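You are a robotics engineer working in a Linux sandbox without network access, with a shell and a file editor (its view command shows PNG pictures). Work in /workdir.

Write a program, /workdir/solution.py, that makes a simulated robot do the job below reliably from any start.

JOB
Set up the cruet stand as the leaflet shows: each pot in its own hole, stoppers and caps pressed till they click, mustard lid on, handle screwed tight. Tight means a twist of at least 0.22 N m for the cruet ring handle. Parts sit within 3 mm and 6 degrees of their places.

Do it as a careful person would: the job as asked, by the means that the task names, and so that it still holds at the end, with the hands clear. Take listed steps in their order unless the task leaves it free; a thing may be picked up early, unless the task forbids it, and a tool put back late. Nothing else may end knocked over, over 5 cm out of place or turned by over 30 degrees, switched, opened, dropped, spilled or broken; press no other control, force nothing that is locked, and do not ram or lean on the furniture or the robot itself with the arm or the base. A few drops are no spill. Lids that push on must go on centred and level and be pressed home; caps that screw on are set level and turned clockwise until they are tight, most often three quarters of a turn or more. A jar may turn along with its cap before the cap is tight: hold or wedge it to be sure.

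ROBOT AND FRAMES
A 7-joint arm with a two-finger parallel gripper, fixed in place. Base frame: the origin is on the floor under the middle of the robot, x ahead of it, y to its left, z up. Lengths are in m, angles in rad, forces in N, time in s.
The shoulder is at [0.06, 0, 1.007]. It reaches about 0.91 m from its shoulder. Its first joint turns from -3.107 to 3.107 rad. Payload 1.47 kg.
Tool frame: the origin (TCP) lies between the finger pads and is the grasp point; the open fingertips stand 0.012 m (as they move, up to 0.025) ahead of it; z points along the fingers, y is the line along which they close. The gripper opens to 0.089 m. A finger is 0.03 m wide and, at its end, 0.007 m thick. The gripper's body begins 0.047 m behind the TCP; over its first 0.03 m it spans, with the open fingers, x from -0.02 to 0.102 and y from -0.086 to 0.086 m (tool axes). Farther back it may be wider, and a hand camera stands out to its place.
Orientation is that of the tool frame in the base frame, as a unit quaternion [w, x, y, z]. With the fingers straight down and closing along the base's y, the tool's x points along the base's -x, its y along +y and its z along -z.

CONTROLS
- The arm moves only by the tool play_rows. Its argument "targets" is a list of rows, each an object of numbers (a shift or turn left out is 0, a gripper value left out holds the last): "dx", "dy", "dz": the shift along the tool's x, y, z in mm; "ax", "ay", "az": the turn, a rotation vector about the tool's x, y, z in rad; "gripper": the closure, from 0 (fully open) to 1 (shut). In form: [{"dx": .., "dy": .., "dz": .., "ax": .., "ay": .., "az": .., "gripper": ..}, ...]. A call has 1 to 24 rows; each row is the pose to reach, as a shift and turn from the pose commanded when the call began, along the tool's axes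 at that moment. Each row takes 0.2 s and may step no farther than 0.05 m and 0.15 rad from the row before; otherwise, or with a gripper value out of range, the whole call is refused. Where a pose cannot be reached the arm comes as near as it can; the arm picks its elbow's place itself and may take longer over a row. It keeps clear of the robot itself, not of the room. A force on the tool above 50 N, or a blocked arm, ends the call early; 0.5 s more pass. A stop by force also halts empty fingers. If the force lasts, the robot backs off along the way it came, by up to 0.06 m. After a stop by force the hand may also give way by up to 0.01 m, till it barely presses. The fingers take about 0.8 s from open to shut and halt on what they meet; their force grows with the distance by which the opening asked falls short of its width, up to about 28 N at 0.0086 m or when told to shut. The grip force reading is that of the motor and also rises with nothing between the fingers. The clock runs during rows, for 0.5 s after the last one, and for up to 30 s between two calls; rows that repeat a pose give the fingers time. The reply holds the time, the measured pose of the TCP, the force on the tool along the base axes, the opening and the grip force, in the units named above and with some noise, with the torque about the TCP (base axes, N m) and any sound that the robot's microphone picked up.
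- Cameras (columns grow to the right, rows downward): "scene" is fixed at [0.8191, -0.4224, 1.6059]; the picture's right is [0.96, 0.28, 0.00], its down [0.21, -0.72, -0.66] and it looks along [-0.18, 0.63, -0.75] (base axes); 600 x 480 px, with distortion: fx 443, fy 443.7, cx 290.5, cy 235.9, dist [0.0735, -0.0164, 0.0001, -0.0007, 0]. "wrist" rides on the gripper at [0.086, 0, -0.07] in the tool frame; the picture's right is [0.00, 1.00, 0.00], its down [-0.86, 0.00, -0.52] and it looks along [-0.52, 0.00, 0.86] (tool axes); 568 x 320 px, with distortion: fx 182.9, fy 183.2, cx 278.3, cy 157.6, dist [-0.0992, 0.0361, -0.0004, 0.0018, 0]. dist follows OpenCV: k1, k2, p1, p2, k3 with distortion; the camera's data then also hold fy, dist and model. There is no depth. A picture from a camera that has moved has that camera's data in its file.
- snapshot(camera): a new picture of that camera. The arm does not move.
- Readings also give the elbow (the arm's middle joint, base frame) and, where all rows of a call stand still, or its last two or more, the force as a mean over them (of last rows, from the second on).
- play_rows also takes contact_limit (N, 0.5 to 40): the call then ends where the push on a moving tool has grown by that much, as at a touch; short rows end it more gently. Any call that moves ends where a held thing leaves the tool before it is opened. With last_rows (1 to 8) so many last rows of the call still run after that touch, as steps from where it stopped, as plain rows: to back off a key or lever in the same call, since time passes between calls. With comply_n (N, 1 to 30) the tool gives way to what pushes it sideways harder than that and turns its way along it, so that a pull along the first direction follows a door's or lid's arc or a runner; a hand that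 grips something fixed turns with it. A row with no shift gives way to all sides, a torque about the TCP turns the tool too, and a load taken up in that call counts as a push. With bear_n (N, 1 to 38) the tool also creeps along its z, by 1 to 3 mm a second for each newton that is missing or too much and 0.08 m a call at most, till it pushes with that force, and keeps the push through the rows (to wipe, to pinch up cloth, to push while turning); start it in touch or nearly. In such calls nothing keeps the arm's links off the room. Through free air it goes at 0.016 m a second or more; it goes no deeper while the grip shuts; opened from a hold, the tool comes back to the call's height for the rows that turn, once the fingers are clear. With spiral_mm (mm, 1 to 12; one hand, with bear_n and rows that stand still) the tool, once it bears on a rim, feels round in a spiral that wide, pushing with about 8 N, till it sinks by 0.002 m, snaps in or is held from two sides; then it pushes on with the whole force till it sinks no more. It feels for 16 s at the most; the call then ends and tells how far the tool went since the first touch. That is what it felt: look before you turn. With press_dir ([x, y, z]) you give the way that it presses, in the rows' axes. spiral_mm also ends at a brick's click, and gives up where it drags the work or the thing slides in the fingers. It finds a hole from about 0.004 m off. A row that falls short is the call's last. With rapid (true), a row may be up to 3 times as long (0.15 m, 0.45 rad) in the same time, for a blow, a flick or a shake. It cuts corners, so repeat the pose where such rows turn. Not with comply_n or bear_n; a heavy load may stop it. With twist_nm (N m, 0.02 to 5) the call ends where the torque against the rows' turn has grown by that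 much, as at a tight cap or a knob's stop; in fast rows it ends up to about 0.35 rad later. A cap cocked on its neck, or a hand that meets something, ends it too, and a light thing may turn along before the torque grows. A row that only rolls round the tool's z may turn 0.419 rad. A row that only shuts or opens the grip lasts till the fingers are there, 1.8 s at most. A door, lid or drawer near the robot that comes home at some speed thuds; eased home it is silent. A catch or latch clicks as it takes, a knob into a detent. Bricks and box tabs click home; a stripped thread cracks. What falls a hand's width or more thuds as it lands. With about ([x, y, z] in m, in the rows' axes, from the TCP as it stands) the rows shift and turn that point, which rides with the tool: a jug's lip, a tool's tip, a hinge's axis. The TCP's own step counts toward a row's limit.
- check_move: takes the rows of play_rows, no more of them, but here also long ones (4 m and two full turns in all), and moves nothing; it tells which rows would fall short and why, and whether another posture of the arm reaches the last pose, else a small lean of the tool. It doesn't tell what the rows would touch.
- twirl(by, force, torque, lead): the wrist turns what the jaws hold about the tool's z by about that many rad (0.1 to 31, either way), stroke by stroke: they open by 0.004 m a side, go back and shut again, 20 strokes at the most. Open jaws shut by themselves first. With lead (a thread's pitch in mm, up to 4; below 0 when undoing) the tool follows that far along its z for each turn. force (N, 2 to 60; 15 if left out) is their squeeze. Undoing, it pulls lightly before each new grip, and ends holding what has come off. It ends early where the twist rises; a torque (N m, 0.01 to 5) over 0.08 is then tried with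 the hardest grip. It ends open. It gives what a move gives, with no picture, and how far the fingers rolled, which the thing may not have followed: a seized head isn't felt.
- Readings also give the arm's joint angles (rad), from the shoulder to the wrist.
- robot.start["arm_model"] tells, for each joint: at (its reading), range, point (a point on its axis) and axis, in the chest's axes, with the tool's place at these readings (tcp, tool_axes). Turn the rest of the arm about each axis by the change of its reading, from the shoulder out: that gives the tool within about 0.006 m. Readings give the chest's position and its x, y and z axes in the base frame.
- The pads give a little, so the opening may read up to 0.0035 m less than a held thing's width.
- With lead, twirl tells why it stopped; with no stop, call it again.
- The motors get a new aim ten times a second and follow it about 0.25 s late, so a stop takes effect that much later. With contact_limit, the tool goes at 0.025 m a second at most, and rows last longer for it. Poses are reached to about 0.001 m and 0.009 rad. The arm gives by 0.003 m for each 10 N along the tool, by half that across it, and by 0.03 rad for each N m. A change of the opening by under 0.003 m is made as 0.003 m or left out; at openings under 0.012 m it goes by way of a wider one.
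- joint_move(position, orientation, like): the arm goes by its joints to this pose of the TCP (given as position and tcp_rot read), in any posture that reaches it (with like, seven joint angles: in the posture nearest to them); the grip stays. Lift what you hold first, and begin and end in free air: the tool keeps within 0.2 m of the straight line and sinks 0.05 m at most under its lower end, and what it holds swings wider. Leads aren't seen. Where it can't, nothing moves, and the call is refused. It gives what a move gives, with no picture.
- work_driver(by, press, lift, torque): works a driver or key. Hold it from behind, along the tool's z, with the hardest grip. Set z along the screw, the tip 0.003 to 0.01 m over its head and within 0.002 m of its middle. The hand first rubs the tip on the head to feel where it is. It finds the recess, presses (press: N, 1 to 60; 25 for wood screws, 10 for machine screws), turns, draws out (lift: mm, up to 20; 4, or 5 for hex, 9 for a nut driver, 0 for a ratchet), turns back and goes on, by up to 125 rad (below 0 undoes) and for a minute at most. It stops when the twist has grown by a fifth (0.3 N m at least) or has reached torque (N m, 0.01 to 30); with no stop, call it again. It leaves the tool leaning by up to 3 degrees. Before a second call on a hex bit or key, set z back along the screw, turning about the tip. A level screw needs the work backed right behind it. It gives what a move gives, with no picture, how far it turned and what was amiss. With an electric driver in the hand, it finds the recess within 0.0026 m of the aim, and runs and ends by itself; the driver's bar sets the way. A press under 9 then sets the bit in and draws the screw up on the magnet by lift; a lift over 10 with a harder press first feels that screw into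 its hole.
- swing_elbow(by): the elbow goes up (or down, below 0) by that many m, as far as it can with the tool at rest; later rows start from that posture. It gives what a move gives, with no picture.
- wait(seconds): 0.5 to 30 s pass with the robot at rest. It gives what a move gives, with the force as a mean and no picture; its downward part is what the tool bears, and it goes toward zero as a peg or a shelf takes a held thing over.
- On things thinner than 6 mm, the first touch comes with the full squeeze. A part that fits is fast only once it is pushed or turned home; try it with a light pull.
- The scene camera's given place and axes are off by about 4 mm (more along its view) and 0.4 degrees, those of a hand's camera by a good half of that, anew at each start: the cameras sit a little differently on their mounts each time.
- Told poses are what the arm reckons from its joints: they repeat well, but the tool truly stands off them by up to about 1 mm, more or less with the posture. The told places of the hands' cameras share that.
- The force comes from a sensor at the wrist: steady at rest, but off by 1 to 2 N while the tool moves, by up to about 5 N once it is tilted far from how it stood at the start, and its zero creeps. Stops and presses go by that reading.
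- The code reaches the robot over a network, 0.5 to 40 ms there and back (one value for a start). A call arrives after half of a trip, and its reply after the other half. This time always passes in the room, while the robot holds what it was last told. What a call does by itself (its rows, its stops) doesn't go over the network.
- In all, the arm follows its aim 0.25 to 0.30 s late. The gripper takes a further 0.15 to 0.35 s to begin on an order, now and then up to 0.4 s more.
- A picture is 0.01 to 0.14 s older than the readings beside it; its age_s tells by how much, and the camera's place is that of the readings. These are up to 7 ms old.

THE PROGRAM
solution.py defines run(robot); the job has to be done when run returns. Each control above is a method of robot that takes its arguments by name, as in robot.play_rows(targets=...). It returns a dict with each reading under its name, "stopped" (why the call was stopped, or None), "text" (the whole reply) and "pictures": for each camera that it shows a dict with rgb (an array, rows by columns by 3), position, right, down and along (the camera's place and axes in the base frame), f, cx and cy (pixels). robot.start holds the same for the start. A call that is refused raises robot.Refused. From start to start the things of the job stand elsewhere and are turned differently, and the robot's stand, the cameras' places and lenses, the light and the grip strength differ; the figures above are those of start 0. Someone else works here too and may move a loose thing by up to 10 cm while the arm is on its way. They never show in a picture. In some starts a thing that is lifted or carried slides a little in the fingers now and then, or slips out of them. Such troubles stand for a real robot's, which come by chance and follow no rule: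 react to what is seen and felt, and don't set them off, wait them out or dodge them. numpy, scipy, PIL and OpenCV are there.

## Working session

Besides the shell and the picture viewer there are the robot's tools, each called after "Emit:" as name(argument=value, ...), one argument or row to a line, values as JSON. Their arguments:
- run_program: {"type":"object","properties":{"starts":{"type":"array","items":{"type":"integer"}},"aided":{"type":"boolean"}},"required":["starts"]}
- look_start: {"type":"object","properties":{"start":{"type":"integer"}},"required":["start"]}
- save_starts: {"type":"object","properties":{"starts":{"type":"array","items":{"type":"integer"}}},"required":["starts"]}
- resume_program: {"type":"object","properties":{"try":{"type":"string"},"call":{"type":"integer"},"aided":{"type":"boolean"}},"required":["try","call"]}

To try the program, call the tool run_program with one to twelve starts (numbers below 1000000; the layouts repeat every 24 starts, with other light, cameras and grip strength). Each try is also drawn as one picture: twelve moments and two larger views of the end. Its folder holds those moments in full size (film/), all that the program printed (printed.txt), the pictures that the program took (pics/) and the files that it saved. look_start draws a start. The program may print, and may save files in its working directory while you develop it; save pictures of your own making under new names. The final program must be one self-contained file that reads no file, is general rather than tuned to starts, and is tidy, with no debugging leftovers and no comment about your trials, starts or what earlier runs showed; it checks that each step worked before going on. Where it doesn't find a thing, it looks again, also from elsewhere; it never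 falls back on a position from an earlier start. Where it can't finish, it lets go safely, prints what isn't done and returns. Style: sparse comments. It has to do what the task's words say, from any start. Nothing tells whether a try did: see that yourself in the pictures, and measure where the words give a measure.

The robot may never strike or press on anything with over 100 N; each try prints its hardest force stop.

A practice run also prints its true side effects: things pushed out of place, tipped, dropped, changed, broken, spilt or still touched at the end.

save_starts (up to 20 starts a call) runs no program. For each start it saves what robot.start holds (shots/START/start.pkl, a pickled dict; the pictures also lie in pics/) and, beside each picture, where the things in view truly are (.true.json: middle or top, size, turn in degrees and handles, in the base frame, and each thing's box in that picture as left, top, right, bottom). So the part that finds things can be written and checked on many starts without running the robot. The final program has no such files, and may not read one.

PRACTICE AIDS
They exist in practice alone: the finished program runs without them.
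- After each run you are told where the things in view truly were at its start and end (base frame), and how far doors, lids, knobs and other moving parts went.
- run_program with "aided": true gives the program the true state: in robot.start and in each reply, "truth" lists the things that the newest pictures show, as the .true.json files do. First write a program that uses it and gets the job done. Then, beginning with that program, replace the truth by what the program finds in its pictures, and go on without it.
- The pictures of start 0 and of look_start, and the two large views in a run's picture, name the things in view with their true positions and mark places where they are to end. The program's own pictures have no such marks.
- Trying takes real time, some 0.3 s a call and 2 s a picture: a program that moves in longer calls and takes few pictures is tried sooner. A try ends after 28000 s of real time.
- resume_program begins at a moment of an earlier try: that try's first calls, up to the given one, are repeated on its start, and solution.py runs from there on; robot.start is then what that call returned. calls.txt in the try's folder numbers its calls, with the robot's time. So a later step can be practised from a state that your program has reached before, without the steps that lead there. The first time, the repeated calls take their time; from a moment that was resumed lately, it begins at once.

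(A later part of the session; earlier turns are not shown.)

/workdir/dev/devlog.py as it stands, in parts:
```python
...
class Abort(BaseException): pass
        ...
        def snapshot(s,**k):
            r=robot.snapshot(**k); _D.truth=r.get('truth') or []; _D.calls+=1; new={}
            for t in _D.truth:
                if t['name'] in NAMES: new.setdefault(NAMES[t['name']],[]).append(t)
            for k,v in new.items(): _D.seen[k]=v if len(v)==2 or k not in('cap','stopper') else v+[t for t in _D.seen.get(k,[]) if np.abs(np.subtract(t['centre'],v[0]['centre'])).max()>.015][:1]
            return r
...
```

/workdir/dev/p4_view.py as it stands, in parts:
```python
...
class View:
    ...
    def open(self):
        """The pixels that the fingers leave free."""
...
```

View /workdir/runs/034_start398/film.png

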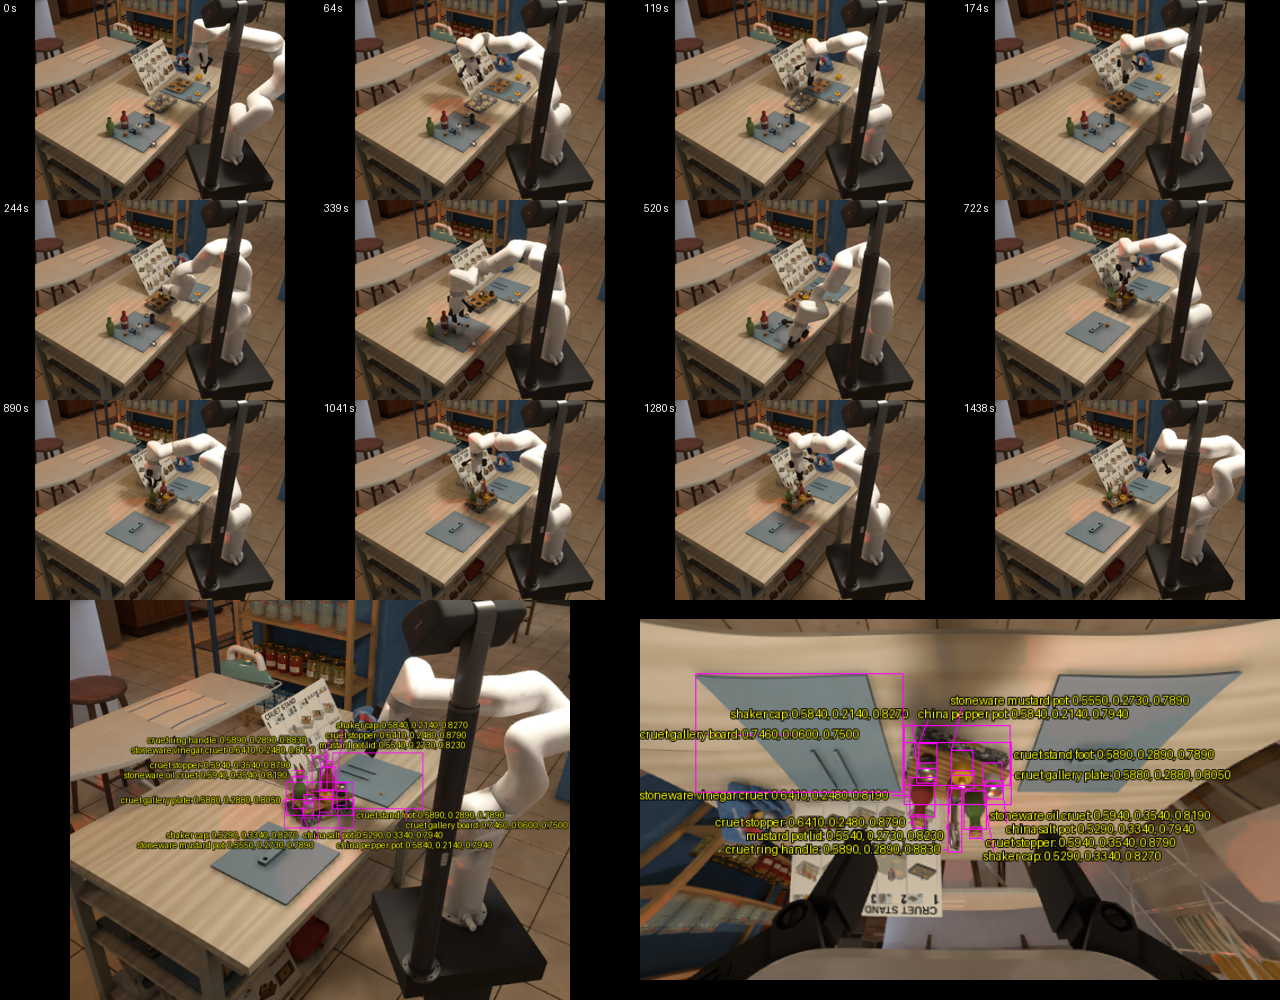

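```bash
cd /workdir; head -c 1500 runs/034_start398/calls.txt; echo; echo ...; tail -n 40 runs/034_start398/calls.txt | cut -c1-220
```

```text
1 0.8 s play_rows
2 2.6 s joint_move
3 2.6 s snapshot
4 4.8 s joint_move
5 4.9 s snapshot
6 7.1 s joint_move
7 7.1 s snapshot
8 11.7 s joint_move
9 11.7 s snapshot
10 13.9 s joint_move
11 13.9 s snapshot
12 15.4 s joint_move
13 15.4 s snapshot
14 19.6 s joint_move
15 22.8 s joint_move
16 22.8 s snapshot
17 26.7 s joint_move
18 30.5 s joint_move
19 30.5 s snapshot
20 56.6 s joint_move
21 56.6 s snapshot
22 61.5 s joint_move
23 61.5 s snapshot
24 64.3 s joint_move
25 64.3 s snapshot
26 68.1 s joint_move
27 68.1 s snapshot
28 71.6 s joint_move
29 71.6 s snapshot
30 75.8 s joint_move
31 75.8 s snapshot
32 78.3 s play_rows
33 81.2 s joint_move
34 81.2 s snapshot
35 82.3 s play_rows
36 84.2 s play_rows
37 85.0 s play_rows
38 85.8 s play_rows
39 86.5 s play_rows
40 88.5 s play_rows
41 90.0 s play_rows
42 90.0 s snapshot
43 93.0 s joint_move
44 93.1 s snapshot
45 95.1 s play_rows
46 95.8 s play_rows
47 96.6 s play_rows
48 96.6 s snapshot
49 97.6 s play_rows
50 98.3 s play_rows
51 99.1 s play_rows
52 104.5 s play_rows
53 105.8 s play_rows
54 107.0 s play_rows
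55 108.6 s play_rows
56 109.7 s joint_move
57 111.5 s joint_move
58 113.2 s joint_move
59 113.2 s snapshot
60 114.5 s joint_move
61 118.6 s joint_move
62 119.6 s joint_move
63 119.6 s snapshot
64 122.8 s joint_move
65 122.8 s snapshot
66 127.5 s joint_move
67 127.5 s snapshot
68 129.3 s play_rows
69 131.9 s joint_move
70 131.9 s snapshot
71 132.9 s play_rows
72 134.9 s play_rows
73 135.7 s play_rows
74 136.4 s play_rows
75 137.2 
...
1030 1387.6 s wait
1031 1388.5 s play_rows
1032 1389.5 s wait
1033 1390.5 s wait
1034 1391.6 s wait
1035 1392.5 s play_rows
1036 1393.5 s wait
1037 1394.5 s wait
1038 1395.5 s wait
1039 1396.9 s play_rows
1040 1398.0 s play_rows
1041 1399.8 s joint_move
1042 1399.8 s snapshot
1043 1403.7 s joint_move
1044 1404.6 s joint_move
1045 1404.6 s snapshot
1046 1406.9 s play_rows
1047 1408.2 s joint_move
1048 1408.2 s snapshot
1049 1412.5 s joint_move
1050 1412.5 s snapshot
1051 1414.7 s joint_move
1052 1414.7 s snapshot
1053 1417.3 s joint_move
1054 1417.3 s snapshot
1055 1422.2 s joint_move
1056 1422.2 s snapshot
1057 1423.8 s joint_move
1058 1426.0 s joint_move
1059 1426.9 s joint_move
1060 1426.9 s snapshot
1061 1428.2 s joint_move
1062 1432.0 s joint_move
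1063 1432.9 s joint_move
1064 1432.9 s snapshot
1065 1435.6 s joint_move
1066 1436.5 s joint_move
1067 1436.5 s snapshot
1068 1438.3 s joint_move
1069 1438.3 s snapshot
```

```bash
cd /workdir; for s in $(seq 396 407); do f=runs/034_start$s/calls.txt; echo "$s left:$(grep -c 'left the tool' $f) snap:$(grep -ci 'snap\b' $f) thud:$(grep -ci thud $f) refused:$(grep -ci refused $f) rolls:$(grep -c twist_nm $f) waits:$(grep -c ' wait' $f)"; done; ls runs/034_start398/pics | wc -l; du -sh runs/034_start398; df -h /workdir | tail -1
```

```text
396 left:0 snap:0 thud:0 refused:0 rolls:0 waits:21
397 left:0 snap:0 thud:0 refused:0 rolls:0 waits:27
398 left:0 snap:0 thud:0 refused:0 rolls:0 waits:228
399 left:0 snap:0 thud:0 refused:0 rolls:0 waits:21
400 left:0 snap:0 thud:0 refused:0 rolls:0 waits:18
401 left:0 snap:0 thud:0 refused:0 rolls:0 waits:15
402 left:0 snap:0 thud:0 refused:0 rolls:0 waits:15
403 left:0 snap:0 thud:0 refused:0 rolls:0 waits:234
404 left:0 snap:0 thud:0 refused:0 rolls:0 waits:18
405 left:0 snap:0 thud:0 refused:0 rolls:0 waits:21
406 left:0 snap:0 thud:0 refused:0 rolls:0 waits:18
407 left:0 snap:0 thud:0 refused:0 rolls:0 waits:21
314
50M	runs/034_start398
/dev/vda        252G   28G   54G  35% /
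```

```bash
cd /workdir; for s in 398 403 400 397; do echo "== $s"; python3 - <<E
L=[l.split() for l in open('runs/034_start$s/calls.txt')]
L=[l for l in L if len(l)>=4]
i0=next(i for i,l in enumerate(L) if l[3]=='wait')
out=[];prev=float(L[i0-1][1])
i=i0
while i<len(L):
    l=L[i];t=float(l[1])
    if l[3]=='wait':
        while i<len(L) and L[i][3]=='wait': prev=float(L[i][1]); i+=1
        out.append('W'); continue
    out.append({'play_rows':'p%.1f'%(t-prev),'joint_move':'j','snapshot':'s'}[l[3]]+('@'+l[0] if i%25==0 else '')); prev=t;i+=1
print('first wait',L[i0][0],L[i0][1]); print(' '.join(out))
E
done
```

```text
== 398
first wait 696 999.3
W p1.1 p1.0 W p1.0 W p1.0 W p0.9 W p0.9 W p0.9 W p1.0 W p1.0 W p1.0 W p1.0 W p1.0 W p1.0 W p1.0 W p1.0 W p0.9 W p0.9 W p0.9 W p0.9 W p1.1 W p0.9@776 W p1.0 W p1.0 W p1.0 W p1.0 W p1.0 W p1.0 W p1.0 W p1.0 W p0.9 W p0.9 W p0.9 W p0.9 W p0.9 W p1.0 W p1.0 W p1.2 W p1.0 W p1.1 W p1.0 W p1.0 W p1.0 W p1.0 W p1.0 W p0.9 W p0.9@876 W p0.9 W p0.9 W p0.9 W p1.0 W p1.0 W p1.0 W p1.0 W p1.0 W p1.0 W p1.0 W p1.0 W p1.0 W p1.0 W p0.9 W p0.9 W p0.9 W p0.9 W p0.9 W p1.0 W p1.0 W p1.0 W p1.0 W p1.0 W p1.0 W p1.0@976 W p2.3 p2.3 p1.8 p5.7 p0.7 p2.5 p2.4 p1.5 p4.8 p0.8 p2.0 p2.3 p1.8 p4.4 p0.7 p2.2 p2.4 p1.6 p5.5 p0.8 p2.2 p2.4@1001 p1.6 p5.2 p0.9 p2.2 p2.6 p1.5 p4.9 p0.8 p2.3 p2.4 p1.8 p5.2 p0.7 p2.2 p2.4 p1.8 p1.6 p0.9 W p0.9 W p0.9 W p0.9 W p0.9 W p1.4 p1.1 j s j j s p2.3 j s j s j@1051 s j s j s j j j s j j j s j j s j s
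== 403
first wait 657 936.8
W p1.5 p0.9 W p1.0 W p0.9 W p1.0 W p0.9 W p1.0 W p1.0 W p0.9 W p1.0 W p0.9 W p1.0@701 W p0.9 W p1.0 W p0.9 W p1.0 W p0.9 W p1.0 W p0.9 W p1.0 W p0.9 W p0.9 W p0.9 W p0.9 W p0.9 W p0.9 W p1.0 W p1.1 W p1.0 W p0.9 W p1.0 W p0.9 W p1.0 W p0.9 W p1.0 W p0.9 W p1.0@801 W p0.9 W p1.1 W p0.9 W p1.0 W p0.9 W p0.9 W p1.1 W p0.9 W p1.0 W p0.9 W p1.0 W p0.9 W p1.1 W p0.9 W p1.1 W p0.9 W p1.0 W p0.9 W p1.0 W p0.9 W p0.9 W p0.9 W p1.0 W p0.9 W p0.9@901 W p1.0 W p0.9 W p1.0 W p0.9 W p1.0 W p0.9 W p1.0 W p2.4 p2.4 p1.5 p1.0 W p0.9 W p1.0 W p0.9 W p1.0 W p2.9 p0.8 p2.1 p2.4 p1.7 p4.4 p0.7 p2.2 p2.3 p1.8 p4.4 p0.8 p1.9 p2.5 p1.8 p4.7 p0.7 p2.2 p2.4 p1.7 p3.9@976 p0.8 p1.9 p2.7 p1.5 p4.8 p0.7 p2.2 p2.4 p1.8 p4.7 p0.7 p2.0 p2.3 p1.8 p1.3 p0.9 W p0.9 W p1.0 W p0.9 W p1.4 p1.1 j s j j s j j s j j j s j j s j j@1026 s j j j s j j j s j s j s
== 400
first wait 634 872.7
W p1.6 p2.5 p2.3 p2.0 p3.8 p2.2 p2.5 p1.5 p3.8 p2.2 p2.4 p1.8 p3.7 p2.0 p2.4@651 p2.0 p5.0 p2.1 p2.4 p1.8 p4.2 p2.0 p2.3 p2.0 p3.8 p2.2 p2.4 p1.5 p4.2 p2.2 p2.4 p1.7 p3.9 p1.0 W p1.0 W p1.0 W p1.0 W p1.0 W p1.6 p1.0 j s j s j j s j j s@701 j j s j s j j s j j j j s j j j s j s
== 397
first wait 634 889.4
W p1.1 p2.0 p2.4 p1.8 p3.7 p1.8 p2.4 p1.8 p3.7 p1.6 p2.4 p1.7 p3.8 p1.6 p2.4@651 p1.7 p4.2 p1.8 p2.3 p1.8 p4.2 p1.8 p2.3 p1.6 p3.8 p1.7 p2.4 p1.6 p3.8 p1.5 p2.4 p2.0 p4.8 p1.0 W p0.9 W p1.0 W p1.0 W p0.9 W p1.0 W p1.0 W p0.9 W p1.4 p1.0 j s j s j j s j j j s j j j j s j s
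```

```bash
cd /workdir; sed -n 683,702p runs/034_start398/calls.txt; cat > solution.py <<'E'
import numpy as np, pickle
def run(robot):
    out=open('log.txt','w')
    def show(tag,r):
        print(tag,'pos',np.round(r['position'],4),'q7 %.2f'%r['joint angles'][6],'w %.4f'%r['gripper_width'],'F',np.round(r.get('mean force',r['ft_force']),1),'M',np.round(r['moment'],2),r['stopped'],file=out,flush=True)
    def twist(tag,n=6):
        rs=[robot.wait(seconds=0.5) for _ in range(n)]
        show(tag,rs[-1]); print('     M mean',np.round(np.mean([r['moment'] for r in rs],0),3),'sd',np.round(np.std([r['moment'] for r in rs],0),3),file=out,flush=True)
    def roll(a,step,**o):
        n=min(int(np.ceil(abs(a)/step)),24)
        r=robot.play_rows(targets=[{'az':a*(i+1)/n} for i in range(n)],**o); show('roll %.2f'%a,r); print('   ',r['text'].replace('\n',' | ')[-300:],file=out); return r
    def grip(w): show('grip %.3f'%w,robot.play_rows(targets=[{'gripper':1-w/0.0888}]))
    show('start',robot.start); print(robot.start['joint angles'],robot.start['tcp_rot'],file=out)
    twist('zero')
    robot.snapshot(camera='wrist')
    roll(2.8,0.2,twist_nm=0.15)
    twist('after stop')
    for k in range(6):
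        roll(0.04,0.02); twist('gentle',4)
    for k in range(5):
        roll(0.4,0.1); twist('step',4)
    robot.snapshot(camera='wrist')
    grip(0.075); twist('open'); robot.snapshot(camera='wrist')
    roll(-np.pi,0.39); twist('back'); grip(0); twist('regrip')
    for k in range(4):
        roll(0.75,0.2); twist('step',4)
    grip(0.075); twist('open')
E
```

```text
683 985.0 s joint_move
684 985.0 s snapshot
685 986.5 s joint_move
686 989.0 s joint_move
687 990.1 s joint_move
688 991.2 s play_rows
689 991.2 s snapshot
690 992.5 s play_rows
691 994.4 s play_rows
692 995.2 s play_rows
693 996.0 s play_rows
694 996.8 s play_rows
695 998.3 s play_rows
696 999.3 s wait
697 1000.3 s wait
698 1001.3 s wait
699 1002.4 s play_rows
700 1003.4 s play_rows
701 1004.4 s wait
702 1005.4 s wait
```

Emit:
resume_program(
  try="034_start398",
  call=695,
  aided=true,
)

```text
start 398: the program ran to its end; ended at 1123 s after 119 calls; force stops 0; side effects: none; picture: runs/035_start398/film.png
truly, at the start (base frame, m): cruet stand foot middle [0.591, 0.277, 0.789], turned -51.0 degrees; cruet spacer sleeve middle [0.756, -0.115, 0.762], turned 150.0 degrees; cruet gallery plate middle [0.787, 0.101, 0.771], turned -45.0 degrees; stoneware oil cruet middle [0.327, 0.624, 0.805], turned 170.0 degrees; stoneware vinegar cruet middle [0.374, 0.539, 0.805], turned -105.0 degrees; china salt pot middle [0.307, 0.464, 0.78], turned -63.0 degrees; china pepper pot middle [0.385, 0.371, 0.78], turned -45.0 degrees; stoneware mustard pot middle [0.879, -0.078, 0.76], turned 50.0 degrees; mustard pot lid middle [0.652, 0.001, 0.762], turned -45.0 degrees; cruet stopper middle [0.354, 0.405, 0.762], turned -110.0 degrees; cruet stopper middle [0.296, 0.54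, 0.762], turned 138.0 degrees; shaker cap middle [0.199, 0.393, 0.754], turned -58.0 degrees; shaker cap middle [0.456, 0.397, 0.757], turned -59.0 degrees; cruet ring handle middle [0.562, 0.043, 0.754], turned -42.0 degrees
truly, at the end (base frame, m): cruet stand foot middle [0.597, 0.293, 0.789], turned -62.0 degrees; cruet gallery plate middle [0.596, 0.292, 0.805], turned -62.0 degrees; stoneware oil cruet middle [0.597, 0.358, 0.819], turned 141.0 degrees; stoneware vinegar cruet middle [0.651, 0.256, 0.819], turned 122.0 degrees; china salt pot middle [0.534, 0.334, 0.794], turned 57.0 degrees; china pepper pot middle [0.597, 0.218, 0.794], turned -4.0 degrees; stoneware mustard pot middle [0.564, 0.274, 0.789], turned 94.0 degrees; mustard pot lid middle [0.563, 0.275, 0.823], turned 37.0 degrees; cruet stopper middle [0.597, 0.358, 0.879], turned 12.0 degrees; cruet stopper middle [0.651, 0.256, 0.879], turned -70.0 degrees; shaker cap middle [0.534, 0.334, 0.827], turned -156.0 degrees; shaker cap middle [0.597, 0.218, 0.827], turned -2.0 degrees; cruet ring handle middle [0.597, 0.293, 0.887], turned 147.0 degrees; cruet stand leaflet middle [0.918, 0.275, 0.873], turned -41.0 degrees; cruet gallery board middle [0.746, 0.06, 0.75], turned -45.0 degrees; cruet pot board middle [0.343, 0.463, 0.751], turned -45.0 degrees
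```

```bash
cd /workdir; cp builds_v2.py solution.py; cut -c1-200 runs/035_start398/log.txt; ls runs/035_start398/pics
```

```text
start pos [0.5872 0.2955 0.955 ] q7 -1.12 w 0.0085 F [ 0.7  0.6 -0.3] M [-0.05  0.01 -0.02] None
[0.541, 0.52, 0.016, 1.363, -0.122, 1.314, -1.121] [0.045, 0.655, 0.753, -0.041]
zero pos [0.5872 0.2955 0.955 ] q7 -1.12 w 0.0085 F [ 1.3  0.9 -0.3] M [-0.07  0.01  0.  ] None
     M mean [-0.07   0.028 -0.012] sd [0.008 0.02  0.007]
roll 2.80 pos [0.5911 0.2951 0.9548] q7 -0.91 w 0.0085 F [ 5.5  3.5 -0.5] M [-0.15 -0.04  0.08] stopped in row 3: the torque grew by the amount asked; the commanded pose is now the measured one
    01, 1.234] | joints allow a turn about the tool's z of: [4.189, -2.269] | chest position: [0.0002, 0.0002, 1.007] | chest axes: [[1.0, 0.0001, -0.0002], [-0.0001, 1.0, -0.0001], [0.0002, 0.0001, 1
after stop pos [0.5911 0.2951 0.9547] q7 -0.91 w 0.0085 F [ 5.9  3.4 -0.3] M [-0.09 -0.04  0.07] None
     M mean [-0.087 -0.037  0.072] sd [0.005 0.009 0.004]
roll 0.04 pos [0.5916 0.2949 0.9548] q7 -0.87 w 0.0085 F [5.9 3.3 0.3] M [-0.06  0.05  0.1 ] None
    asp_force: 28.3 | joint angles: [0.557, 0.529, -0.016, 1.347, -0.098, 1.314, -0.874] | elbow: [0.2251, 0.101, 1.2329] | joints allow a turn about the tool's z of: [4.189, -2.269] | chest position:
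gentle pos [0.5916 0.2949 0.9552] q7 -0.87 w 0.0085 F [5.9 3.5 0.1] M [-0.02  0.03  0.1 ] None
     M mean [-0.04   0.028  0.095] sd [0.02  0.011 0.005]
roll 0.04 pos [0.5918 0.2945 0.9553] q7 -0.84 w 0.0085 F [ 6.8  2.9 -0.4] M [-0.12  0.06  0.11] None
    sp_force: 27.9 | joint angles: [0.559, 0.531, -0.021, 1.346, -0.093, 1.316, -0.838] | elbow: [0.2249, 0.1021, 1.2331] | joints allow a turn about the tool's z of: [4.189, -2.443] | chest position:
gentle pos [0.5919 0.2946 0.9553] q7 -0.84 w 0.0085 F [ 6.8  3.  -0.3] M [-0.14  0.03  0.1 ] None
     M mean [-0.125  0.04   0.105] sd [0.011 0.019 0.005]
roll 0.04 pos [0.5922 0.2943 0.9551] q7 -0.80 w 0.0085 F [ 7.4  2.6 -0.1] M [0.08 0.08 0.13] None
    asp_force: 28.1 | joint angles: [0.565, 0.529, -0.028, 1.349, -0.094, 1.311, -0.798] | elbow: [0.2239, 0.1021, 1.233] | joints allow a turn about the tool's z of: [4.189, -2.443] | chest position:
gentle pos [0.5921 0.2943 0.9551] q7 -0.80 w 0.0085 F [ 7.4  2.8 -0.2] M [0.04 0.03 0.12] None
     M mean [0.048 0.04  0.122] sd [0.008 0.012 0.004]
roll 0.04 pos [0.5927 0.2939 0.9552] q7 -0.76 w 0.0085 F [ 8.   2.4 -0.4] M [0.08 0.05 0.13] None
    asp_force: 28.2 | joint angles: [0.569, 0.529, -0.035, 1.349, -0.093, 1.311, -0.759] | elbow: [0.2238, 0.102, 1.2341] | joints allow a turn about the tool's z of: [4.189, -2.443] | chest position:
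gentle pos [0.5926 0.2939 0.9552] q7 -0.76 w 0.0085 F [ 8.   2.6 -0.4] M [0.04 0.07 0.12] None
     M mean [0.042 0.078 0.12 ] sd [0.022 0.013 0.   ]
roll 0.04 pos [0.5925 0.2931 0.9557] q7 -0.72 w 0.0085 F [ 8.3  1.9 -0.1] M [-0.11  0.08  0.13] None
    085 | grasp_force: 27.4 | joint angles: [0.571, 0.527, -0.04, 1.351, -0.087, 1.311, -0.723] | elbow: [0.2231, 0.1021, 1.234] | joints allow a turn about the tool's z of: [4.014, -2.443] | chest po
gentle pos [0.5925 0.2931 0.9557] q7 -0.72 w 0.0085 F [ 8.3  1.8 -0. ] M [-0.08  0.06  0.13] None
     M mean [-0.08  0.06  0.13] sd [0.    0.007 0.   ]
roll 0.04 pos [0.5933 0.2931 0.9556] q7 -0.68 w 0.0085 F [ 8.3  1.2 -0.3] M [-0.12  0.1   0.14] None
    085 | grasp_force: 27.6 | joint angles: [0.574, 0.532, -0.045, 1.342, -0.082, 1.316, -0.684] | elbow: [0.224, 0.103, 1.2328] | joints allow a turn about the tool's z of: [4.014, -2.618] | chest po
gentle pos [0.5934 0.2932 0.9555] q7 -0.68 w 0.0085 F [ 8.4  1.2 -0.1] M [-0.12  0.07  0.14] None
     M mean [-0.115  0.078  0.138] sd [0.005 0.008 0.004]
roll 0.40 pos [0.5924 0.2895 0.9547] q7 -0.30 w 0.0087 F [ 6.9 -3.3  0. ] M [0.   0.15 0.14] None
     grasp_force: 28.0 | joint angles: [0.614, 0.529, -0.105, 1.353, -0.058, 1.312, -0.3] | elbow: [0.2208, 0.1069, 1.2342] | joints allow a turn about the tool's z of: [3.665, -2.967] | chest positio
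step pos [0.5924 0.2895 0.9547] q7 -0.30 w 0.0087 F [ 6.1 -3.1 -0.2] M [-0.01  0.08  0.13] None
     M mean [-0.005  0.098  0.13 ] sd [0.015 0.018 0.   ]
roll 0.40 pos [0.5947 0.2865 0.9558] q7 0.08 w 0.0087 F [ 7.  -7.5  0. ] M [-0.06  0.08  0.18] None
    sp_force: 27.9 | joint angles: [0.653, 0.531, -0.166, 1.353, -0.028, 1.312, 0.077] | elbow: [0.2179, 0.1101, 1.2337] | joints allow a turn about the tool's z of: [3.142, -3.316] | chest position: 
step pos [0.5948 0.2863 0.9556] q7 0.08 w 0.0087 F [ 6.7 -7.2 -0. ] M [0.   0.04 0.17] None
     M mean [-0.018  0.053  0.168] sd [0.019 0.011 0.004]
roll 0.40 pos [0.5917 0.2904 0.9541] q7 0.47 w 0.0087 F [ 1.5 -5.  -0.4] M [0.03 0.09 0.07] None
    h: 0.0087 | grasp_force: 28.3 | joint angles: [0.7, 0.536, -0.222, 1.353, 0.003, 1.314, 0.466] | elbow: [0.216, 0.116, 1.2329] | joints allow a turn about the tool's z of: [2.793, -3.665] | chest 
step pos [0.5917 0.2904 0.9541] q7 0.47 w 0.0087 F [ 1.4 -4.7 -0.4] M [0.   0.06 0.07] None
     M mean [0.005 0.062 0.062] sd [0.015 0.016 0.004]
roll 0.40 pos [0.5905 0.2881 0.9544] q7 0.84 w 0.0087 F [-0.2 -6.9  0.3] M [0.05 0.01 0.08] None
    087 | grasp_force: 28.1 | joint angles: [0.742, 0.532, -0.281, 1.367, 0.033, 1.307, 0.843] | elbow: [0.212, 0.1192, 1.2339] | joints allow a turn about the tool's z of: [2.443, -4.189] | chest pos
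step pos [0.5906 0.2881 0.9544] q7 0.84 w 0.0087 F [-1.1 -7.1  0.3] M [0.01 0.01 0.09] None
     M mean [-0.03   0.015  0.095] sd [0.024 0.023 0.005]
roll 0.40 pos [0.5914 0.286  0.956 ] q7 1.23 w 0.0085 F [ -2.  -10.5   2.7] M [-0.16  0.1   0.14] None
    085 | grasp_force: 27.7 | joint angles: [0.784, 0.543, -0.344, 1.36, 0.063, 1.318, 1.225] | elbow: [0.21, 0.124, 1.233] | joints allow a turn about the tool's z of: [2.094, -4.538] | chest positio
step pos [0.5914 0.2861 0.956 ] q7 1.23 w 0.0085 F [-2.2 -9.8  3.3] M [-0.22  0.03  0.1 ] None
     M mean [-0.205  0.045  0.112] sd [0.015 0.023 0.011]
grip 0.075 pos [0.5895 0.2849 0.9548] q7 1.23 w 0.0757 F [-1.2 -0.2  0.2] M [-0.08 -0.02 -0.04] None
open pos [0.5895 0.2848 0.9549] q7 1.23 w 0.0757 F [-0.   0.4  0.1] M [-0.08 -0.03 -0.04] None
     M mean [-0.078 -0.03  -0.04 ] sd [0.004 0.013 0.   ]
roll -3.14 pos [0.5896 0.2943 0.9551] q7 -1.75 w 0.0757 F [ 0.6  0.6 -0.2] M [-0.1   0.07 -0.05] None
    th: 0.0757 | grasp_force: 0.1 | joint angles: [0.401, 0.532, 0.202, 1.351, -0.213, 1.328, -1.747] | elbow: [0.2339, 0.0852, 1.2331] | joints allow a turn about the tool's z of: [5.061, -1.396] | c
back pos [0.5896 0.2947 0.9554] q7 -1.74 w 0.0757 F [ 0.2  0.6 -0.2] M [-0.07  0.02 -0.04] None
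     M mean [-0.103  0.007 -0.038] sd [0.021 0.009 0.004]
grip 0.000 pos [0.589  0.2917 0.9583] q7 -1.75 w 0.0085 F [-3.  -2.5  2.4] M [-0.14  0.05  0.02] None
regrip pos [0.589  0.2917 0.9583] q7 -1.75 w 0.0085 F [-5.7 -5.5  4.9] M [-0.13  0.08  0.04] None
     M mean [-0.132  0.063  0.042] sd [0.018 0.016 0.004]
roll 0.75 pos [0.5878 0.2925 0.9602] q7 -1.05 w 0.0085 F [-7.8 -5.1  7.6] M [-0.31  0.15  0.06] None
    sp_force: 27.7 | joint angles: [0.513, 0.518, 0.047, 1.349, -0.134, 1.332, -1.047] | elbow: [0.2251, 0.0959, 1.235] | joints allow a turn about the tool's z of: [4.363, -2.094] | chest position: [
step pos [0.5878 0.2925 0.9601] q7 -1.05 w 0.0085 F [-7.6 -5.2  8. ] M [-0.28  0.18  0.05] None
     M mean [-0.262  0.182  0.055] sd [0.013 0.008 0.005]
roll 0.75 pos [0.5859 0.2979 0.9581] q7 -0.33 w 0.0087 F [-9.1  0.8  4.4] M [0.23 0.09 0.02] None
    rasp_force: 27.9 | joint angles: [0.593, 0.515, -0.056, 1.363, -0.073, 1.311, -0.325] | elbow: [0.2192, 0.1041, 1.236] | joints allow a turn about the tool's z of: [3.665, -2.967] | chest position
step pos [0.5858 0.2978 0.958 ] q7 -0.33 w 0.0087 F [-8.8  0.5  3.8] M [0.14 0.07 0.05] None
     M mean [0.15  0.062 0.048] sd [0.01  0.026 0.004]
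roll 0.75 pos [0.5861 0.2996 0.9553] q7 0.39 w 0.0087 F [-3.7  5.5  1. ] M [0.02 0.37 0.05] None
     grasp_force: 28.3 | joint angles: [0.668, 0.536, -0.162, 1.342, -0.012, 1.325, 0.391] | elbow: [0.2179, 0.1139, 1.2331] | joints allow a turn about the tool's z of: [2.967, -3.665] | chest positi
step pos [0.5861 0.2996 0.9553] q7 0.39 w 0.0087 F [-4.2  5.2  1.1] M [0.02 0.31 0.03] None
     M mean [0.028 0.322 0.042] sd [0.004 0.019 0.008]
roll 0.75 pos [0.5883 0.2999 0.9556] q7 1.10 w 0.0087 F [ 0.8  6.8 -0.9] M [0.2  0.1  0.05] None
    087 | grasp_force: 27.5 | joint angles: [0.747, 0.543, -0.274, 1.346, 0.047, 1.314, 1.103] | elbow: [0.2131, 0.1221, 1.2319] | joints allow a turn about the tool's z of: [2.094, -4.363] | chest po
step pos [0.5883 0.2999 0.9556] q7 1.10 w 0.0087 F [ 0.5  6.8 -0.7] M [0.17 0.06 0.05] None
     M mean [0.198 0.082 0.05 ] sd [0.022 0.015 0.   ]
grip 0.075 pos [0.5885 0.2999 0.9557] q7 1.10 w 0.0747 F [0.  0.4 0.3] M [-0.04  0.   -0.04] None
open pos [0.5885 0.2999 0.9557] q7 1.10 w 0.0747 F [0.1 0.3 0.3] M [-0.04 -0.01 -0.04] None
     M mean [-0.053 -0.007 -0.04 ] sd [0.009 0.012 0.   ]
755_wrist.json
755_wrist.png
819_wrist.json
819_wrist.png
827_wrist.json
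827_wrist.png
```

```bash
cd /workdir/dev; cat devlog.py | head -120; cat chk.py
```

```text
import os,sys,time,pickle,numpy as np
np.set_printoptions(precision=3,suppress=True,linewidth=220)
_f=None
NAMES={'cruet stand foot':'foot','cruet spacer sleeve':'sleeve','cruet gallery plate':'gallery','stoneware oil cruet':'oil','stoneware vinegar cruet':'vinegar','china salt pot':'salt','china pepper pot':'pepper','stoneware mustard pot':'mustard','mustard pot lid':'lid','cruet stopper':'stopper','shaker cap':'cap','cruet ring handle':'handle','cruet gallery board':'rails','cruet pot board':'rack','cruet stand leaflet':'leaflet'}
class _D: truth=[]; seen={}; shots=[]; job=None; calls=0; bad=0
class Abort(BaseException): pass
LIMITS=[16,2400]
def log(*a):
    global _f
    if _f is None: _f=open('log.txt','a',buffering=1) if '/runs/' in os.getcwd() else sys.stdout
    print(*a,file=_f)
    if a and isinstance(a[0],str) and a[0] in('TROUBLE','SEEK'):
        _D.bad+=1
        if _D.bad>LIMITS[0]: raise Abort('too many troubles')
def log_reply(name,args,r):
    _D.calls+=1
    extra=[l[:110] for l in r['text'].split('\n') if not l.startswith(('clock','position','tcp_rot','ft_force','moment','gripper_w','grasp_f','joint','elbow','chest','mean'))]
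    a={k:v for k,v in args.items() if k not in('targets','position','orientation','like','press_dir')}
    if 'targets' in args: a['n']=len(args['targets']); a['to']=[round(v,3 if k[0] in 'ag' else 1) for k,v in args['targets'][-1].items()]
    if 'like' in args:
        d=np.abs(np.array(args['like'])-r['joint angles']).max()
        if d>0.1: a['offlike']=round(d,2)
    log('    .',_D.calls,r['clock'],name,a,r['position'],r['ft_force'],r['gripper_width'],*extra)
    if r['clock']>LIMITS[1]: raise Abort('too long')
def dev_weights():
    return pickle.load(open('/workdir/nets/current.pkl','rb'))
def dev_start(job):
    _D.job=job; robot=job.arm.robot
    class Tap:
        start=robot.start; Refused=robot.Refused
        def __getattr__(s,n): return getattr(robot,n)
        def snapshot(s,**k):
            r=robot.snapshot(**k); _D.truth=r.get('truth') or []; _D.calls+=1; new={}
            for t in _D.truth:
                if t['name'] in NAMES: new.setdefault(NAMES[t['name']],[]).append(t)
            for k,v in new.items(): _D.seen[k]=v if len(v)==2 or k not in('cap','stopper') else v+[t for t in _D.seen.get(k,[]) if np.abs(np.subtract(t['centre'],v[0]['centre'])).max()>.015][:1]
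            return r
    job.arm.robot=Tap()
def log_view(eyes,picture,view):
    a=eyes.arm
    _D.shots.append(dict(picture,T=view.tool,q=a.q,width=a.width,truth=_D.truth,call=_D.calls,mount=eyes.mount.copy(),held=a.held and a.held.kind,hold=a.hold,things=[(t.kind,t.T,t.placed) for t in eyes.things if t is not a.held]))
    log('    . %d picture #%d'%(_D.calls,len(_D.shots)-1))
    if len(_D.shots)%25==0: dev_save()
def dev_save():
    if '/runs/' in os.getcwd(): pickle.dump(_D.shots,open('shots.pkl','wb'))
def dev_end(job): dev_save(); log('END, cpu %.0f'%time.process_time())
def log_error(th):
    c=_D.seen.get(th.kind)
    if not c: return ''
    m=th.middle-(th.T[:3,1]*.001 if th.kind=='gallery' else 0)
    t=min(c,key=lambda t:np.abs(m-t['centre']).max()); tilt=np.degrees(np.arccos(np.clip(th.axis[2],-1,1)))
    s='ERR %s tilt %.0f/%d'%(np.round((m-t['centre'])*1e3,1),tilt,t['tilt'])
    if th.kind in('foot','gallery','rack','rails','leaflet'): s+=' yaw %.1f'%((np.degrees(np.arctan2(th.T[1,0],th.T[0,0]))-t['yaw']+180)%360-180)
    return s
def log_things(eyes,tag):
    if tag=='done': return
    for t in eyes.things: log('  ',tag,t.kind,t.middle,log_error(t))
def _lean(h): return np.degrees(np.arctan2(h[0,2],-h[2,2]))
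def log_way(tag,w): log('  %s lean %.0f tilt %.0f hold %s opening %.0f away %s j7 %.1f'%(tag,_lean(w.hold),np.degrees(np.arccos(min(1,-w.T[2,2]))),w.hold[:3,3]*1e3,w.opening*1e3,w.away.round(1),w.q[6]))
def log_held(eyes): log('  hold',eyes.arm.hold[:3,3]*1e3,'lean %.1f'%_lean(eyes.arm.hold))
def log_hold(eyes,view,firm,slid,ag):
    I=np.linalg.inv(view.tool); now=type(firm)(firm.kind,view.tool@eyes.arm.hold); d=lambda t:'%s %.1f'%(((t.middle-now.middle)@view.tool[:3,:3]*1e3).round(1),_lean(I@t.T)-_lean(eyes.arm.hold))
    log('  in hand firm %.2f'%ag[0],d(firm),'slid %.2f'%ag[1],d(slid),'prior',log_error(now))
def log_trace(e):
    import traceback
    return 'BUG '+traceback.format_exc() if isinstance(e,(ValueError,IndexError)) else ''
# chk.py RUN...: gallery turn against the foot over time, and the pots' offsets at the end
import sys,pickle,numpy as np
from devlog import NAMES
from p2_shapes import SEATS
for r in sys.argv[1:]:
    S=pickle.load(open(f'../runs/{r}/shots.pkl','rb')); last={}; tr=[]
    for i,s in enumerate(S):
        now={NAMES[t['name']]:t for t in s['truth'] if t['name'] in NAMES}; last.update(now)
        if 'foot' in now and 'gallery' in now and abs(now['gallery']['centre'][2]-.805)<.002 and np.abs(np.subtract(now['gallery']['centre'],now['foot']['centre']))[:2].max()<.004:
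            d=round((now['gallery']['yaw']-now['foot']['yaw']+180)%360-180,1); n=sum(p for k,T,p in s['things'])
            if not tr or tr[-1][1]!=d: tr.append((n,d))
    if not tr: continue
    f=last['foot']; a=np.radians(f['yaw']); R=np.array([[np.cos(a),np.sin(a)],[-np.sin(a),np.cos(a)]]); out=[]
    for k in SEATS:
        p=R@np.subtract(last[k]['centre'],f['centre'])[:2]*1e3; out.append('%s %.1f'%(k[:3],np.hypot(*(p-SEATS[k][:2]))))
    print(r,' '.join('%d:%g'%t for t in tr)[:70],'|',*out)
```

```bash
cd /workdir/runs; n=$(grep -n "= the handle" 032_start385/log.txt | tail -1 | cut -d: -f1); tail -n +$n 032_start385/log.txt | grep -v "joint_move\|snapshot" | tail -n 95 | cut -c1-190 | head -80
```

```text
    . 551 767.6 play_rows {'contact_limit': 5, 'n': 1, 'to': [-0.5, -0.3, 0.3, -0.007, -0.003, 0.007]} [0.4724, 0.2504, 0.9297] [-0.4, -0.1, -0.3] 0.0401
    . 552 769.0 play_rows {'n': 1, 'to': [1.0]} [0.472, 0.2489, 0.9297] [-2.5, -2.6, 0.5] 0.0084
    . 553 770.0 wait {'seconds': 0.5} [0.472, 0.2489, 0.9296] [-2.4, -2.5, 0.6] 0.0084
    . 554 771.1 wait {'seconds': 0.5} [0.472, 0.2489, 0.9296] [-2.3, -2.7, 0.5] 0.0084
    . 555 772.1 wait {'seconds': 0.5} [0.472, 0.2489, 0.9296] [-2.3, -2.5, 0.5] 0.0084
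    . 556 773.3 play_rows {'twist_nm': 0.15, 'n': 3, 'to': [np.float64(0.583)]} [0.472, 0.2489, 0.9295] [-0.8, -2.6, -0.3] 0.0084
    . 557 774.8 play_rows {'n': 1, 'to': [0.155]} [0.4723, 0.2495, 0.9301] [-0.5, -0.1, -0.2] 0.0752
    . 558 777.2 play_rows {'n': 9, 'to': [-3.142]} [0.472, 0.2495, 0.9301] [-0.5, -0.1, -0.3] 0.0752
    . 559 778.7 play_rows {'n': 1, 'to': [1.0]} [0.4716, 0.2492, 0.9301] [-2.0, -0.9, -0.1] 0.0084
    . 560 782.5 play_rows {'twist_nm': 0.15, 'n': 16, 'to': [np.float64(3.128)]} [0.472, 0.2482, 0.9295] [0.4, -2.5, 0.0] 0.0084
    . 561 784.1 play_rows {'n': 1, 'to': [0.155]} [0.473, 0.2496, 0.93] [-0.4, 0.1, -0.2] 0.0749
    . 562 786.4 play_rows {'n': 9, 'to': [-3.142]} [0.4729, 0.25, 0.9305] [-0.2, 0.1, -0.3] 0.0749
    . 563 788.4 play_rows {'n': 1, 'to': [1.0]} [0.4717, 0.2493, 0.93] [-2.8, -1.4, 0.2] 0.0084
    . 564 792.2 play_rows {'twist_nm': 0.15, 'n': 16, 'to': [np.float64(3.137)]} [0.4723, 0.2481, 0.9295] [1.1, -2.4, -0.1] 0.0084
    . 565 793.8 play_rows {'n': 1, 'to': [0.155]} [0.4724, 0.2499, 0.9297] [-0.2, 0.0, -0.1] 0.0749
    . 566 796.2 play_rows {'n': 9, 'to': [-3.142]} [0.4724, 0.25, 0.93] [-0.3, -0.1, -0.2] 0.0749
    . 567 797.9 play_rows {'n': 1, 'to': [1.0]} [0.4718, 0.2494, 0.9299] [-2.6, -1.4, 0.3] 0.0084
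    . 568 801.7 play_rows {'twist_nm': 0.15, 'n': 16, 'to': [np.float64(3.142)]} [0.4724, 0.2482, 0.9294] [0.8, -2.4, -0.3] 0.0084
    . 569 803.5 play_rows {'n': 1, 'to': [0.155]} [0.4725, 0.2497, 0.93] [-0.3, 0.0, -0.3] 0.0752
    . 570 805.8 play_rows {'n': 9, 'to': [-3.142]} [0.4724, 0.25, 0.93] [-0.3, -0.1, -0.3] 0.0752
    . 571 807.6 play_rows {'n': 1, 'to': [1.0]} [0.4719, 0.2494, 0.9298] [-2.7, -1.5, 0.2] 0.0084
    . 572 811.3 play_rows {'twist_nm': 0.15, 'n': 16, 'to': [np.float64(3.138)]} [0.4726, 0.2482, 0.9295] [1.0, -2.2, -0.4] 0.0084
    . 573 813.1 play_rows {'n': 1, 'to': [0.155]} [0.472, 0.2495, 0.9302] [-0.3, 0.1, -0.3] 0.0752
    . 574 815.5 play_rows {'n': 9, 'to': [-3.142]} [0.4725, 0.25, 0.93] [-0.2, 0.1, -0.4] 0.0752
    . 575 817.4 play_rows {'n': 1, 'to': [1.0]} [0.4717, 0.2496, 0.9299] [-2.6, -1.5, 0.4] 0.0084
    . 576 821.2 play_rows {'twist_nm': 0.15, 'n': 16, 'to': [np.float64(3.137)]} [0.4724, 0.2482, 0.9292] [0.9, -2.5, -0.3] 0.0084
    . 577 822.8 play_rows {'n': 1, 'to': [0.155]} [0.472, 0.2501, 0.9302] [-0.2, -0.2, -0.3] 0.0749
    . 578 825.1 play_rows {'n': 9, 'to': [-3.142]} [0.4722, 0.2502, 0.9302] [-0.2, 0.0, -0.2] 0.0749
    . 579 827.1 play_rows {'n': 1, 'to': [1.0]} [0.4719, 0.2492, 0.9302] [-2.5, -1.5, 0.5] 0.0084
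    . 580 830.8 play_rows {'twist_nm': 0.15, 'n': 16, 'to': [np.float64(3.144)]} [0.4723, 0.2485, 0.9296] [-1.4, -2.4, -0.4] 0.0084
    . 581 832.6 play_rows {'n': 1, 'to': [0.155]} [0.4725, 0.2496, 0.9306] [-0.3, -0.3, -0.2] 0.0752
    . 582 835.0 play_rows {'n': 9, 'to': [-3.142]} [0.4721, 0.2495, 0.9304] [-0.5, -0.1, -0.3] 0.0752
    . 583 836.5 play_rows {'n': 1, 'to': [1.0]} [0.4717, 0.2495, 0.9304] [-4.6, -2.2, 1.2] 0.0084
    . 584 840.3 play_rows {'twist_nm': 0.15, 'n': 16, 'to': [np.float64(3.142)]} [0.4724, 0.2483, 0.9296] [-0.3, -2.8, -0.2] 0.0084
    . 585 841.8 play_rows {'n': 1, 'to': [0.155]} [0.4721, 0.2501, 0.9303] [-0.3, 0.0, -0.2] 0.0749
    . 586 844.2 play_rows {'n': 9, 'to': [-3.142]} [0.4725, 0.2498, 0.9303] [-0.3, -0.3, -0.6] 0.0749
    . 587 846.0 play_rows {'n': 1, 'to': [1.0]} [0.4716, 0.2492, 0.9302] [-3.1, -1.6, 0.6] 0.0084
    . 588 849.6 play_rows {'twist_nm': 0.15, 'n': 16, 'to': [np.float64(3.144)]} [0.4726, 0.2483, 0.9298] [-0.5, -0.3, -0.1] 0.0084 stopped in row 16: the torque grew by the amount asked; th
    . 589 850.6 play_rows {'n': 2, 'to': [0.04]} [0.4726, 0.2483, 0.9298] [-0.1, -0.7, -0.3] 0.0084
    . 590 851.6 wait {'seconds': 0.5} [0.4725, 0.2483, 0.9298] [0.0, -0.6, 0.1] 0.0084
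    . 591 852.6 wait {'seconds': 0.5} [0.4726, 0.2483, 0.9298] [-0.6, -0.1, 0.1] 0.0084
    . 592 853.6 wait {'seconds': 0.5} [0.4726, 0.2483, 0.9298] [-0.6, 0.2, -0.2] 0.0084
  twist 0.28
    . 593 854.6 play_rows {'n': 2, 'to': [0.04]} [0.4725, 0.2483, 0.9298] [-0.3, -0.5, -0.1] 0.0084
    . 594 855.6 wait {'seconds': 0.5} [0.4725, 0.2483, 0.9298] [0.1, -0.6, -0.2] 0.0084
    . 595 856.7 wait {'seconds': 0.5} [0.4725, 0.2483, 0.9298] [-0.3, -0.3, -0.1] 0.0084
    . 596 857.7 wait {'seconds': 0.5} [0.4725, 0.2483, 0.9298] [-0.2, -0.3, 0.1] 0.0084
  twist 0.16
    . 597 858.7 play_rows {'n': 2, 'to': [0.04]} [0.4725, 0.2483, 0.9298] [0.0, -0.7, -0.2] 0.0084
    . 598 859.7 wait {'seconds': 0.5} [0.4725, 0.2483, 0.9298] [0.0, -0.7, 0.0] 0.0084
    . 599 860.7 wait {'seconds': 0.5} [0.4725, 0.2483, 0.9298] [0.1, -0.7, 0.0] 0.0084
    . 600 861.8 wait {'seconds': 0.5} [0.4725, 0.2483, 0.9298] [-0.1, -0.5, -0.2] 0.0084
  twist 0.30
    . 601 862.7 play_rows {'n': 2, 'to': [0.04]} [0.4725, 0.2483, 0.9298] [-0.3, -0.5, -0.3] 0.0084
    . 602 863.8 wait {'seconds': 0.5} [0.4725, 0.2483, 0.9298] [0.1, -0.8, 0.0] 0.0084
    . 603 864.8 wait {'seconds': 0.5} [0.4725, 0.2483, 0.9298] [0.1, -0.7, -0.3] 0.0084
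    . 604 865.8 wait {'seconds': 0.5} [0.4725, 0.2483, 0.9299] [0.3, -0.8, -0.2] 0.0084
  twist 0.37
    . 605 866.8 play_rows {'n': 2, 'to': [0.04]} [0.4725, 0.2483, 0.9299] [-0.2, -0.9, -0.3] 0.0084
    . 606 867.8 wait {'seconds': 0.5} [0.4725, 0.2483, 0.9299] [0.0, -0.8, -0.2] 0.0084
    . 607 868.9 wait {'seconds': 0.5} [0.4725, 0.2483, 0.9299] [0.0, -1.0, -0.2] 0.0084
    . 608 869.9 wait {'seconds': 0.5} [0.4725, 0.2483, 0.9299] [-0.2, -0.8, 0.0] 0.0084
  twist 0.52
    . 609 870.9 play_rows {'n': 2, 'to': [0.04]} [0.4725, 0.2483, 0.9299] [0.0, -1.0, -0.3] 0.0084
    . 610 871.9 wait {'seconds': 0.5} [0.4725, 0.2483, 0.9299] [-0.5, -0.7, 0.0] 0.0084
    . 611 872.9 wait {'seconds': 0.5} [0.4725, 0.2483, 0.9299] [-0.6, -0.6, -0.1] 0.0084
    . 612 873.9 wait {'seconds': 0.5} [0.4725, 0.2483, 0.9299] [-0.6, -0.3, -0.3] 0.0084
  twist 0.72
  turned 4.06
    . 613 875.1 play_rows {'n': 1, 'to': [0.55]} [0.4724, 0.2483, 0.9299] [-0.2, 0.0, -0.1] 0.0395
    . 614 876.1 play_rows {'n': 2, 'to': [0.2, -0.3, -50.0, 0.0, 0.0, 0.0]} [0.4726, 0.2484, 0.9798] [-0.3, -0.2, -0.5] 0.0395
    . 616 picture #126
    . 618 picture #127
  examine handle 0.81 lead 0.46 [0.78 0.77] ERR [ 0.6 -0.1 -0.9] tilt 0/0
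  stand gallery 0.92 0.92 shift 0.3 ERR [ 0.4  0.7 -0. ] tilt 0/0 yaw 0.1
  off seat [ 0.496 -0.487 -0.345] tilt 0 True True
    . 621 picture #128
    . 625 picture #129
    . 629 picture #130
  stand gallery 0.92 0.92 shift 0.3 ERR [ 0.2  0.7 -0. ] tilt 0/0 yaw -0.0
```

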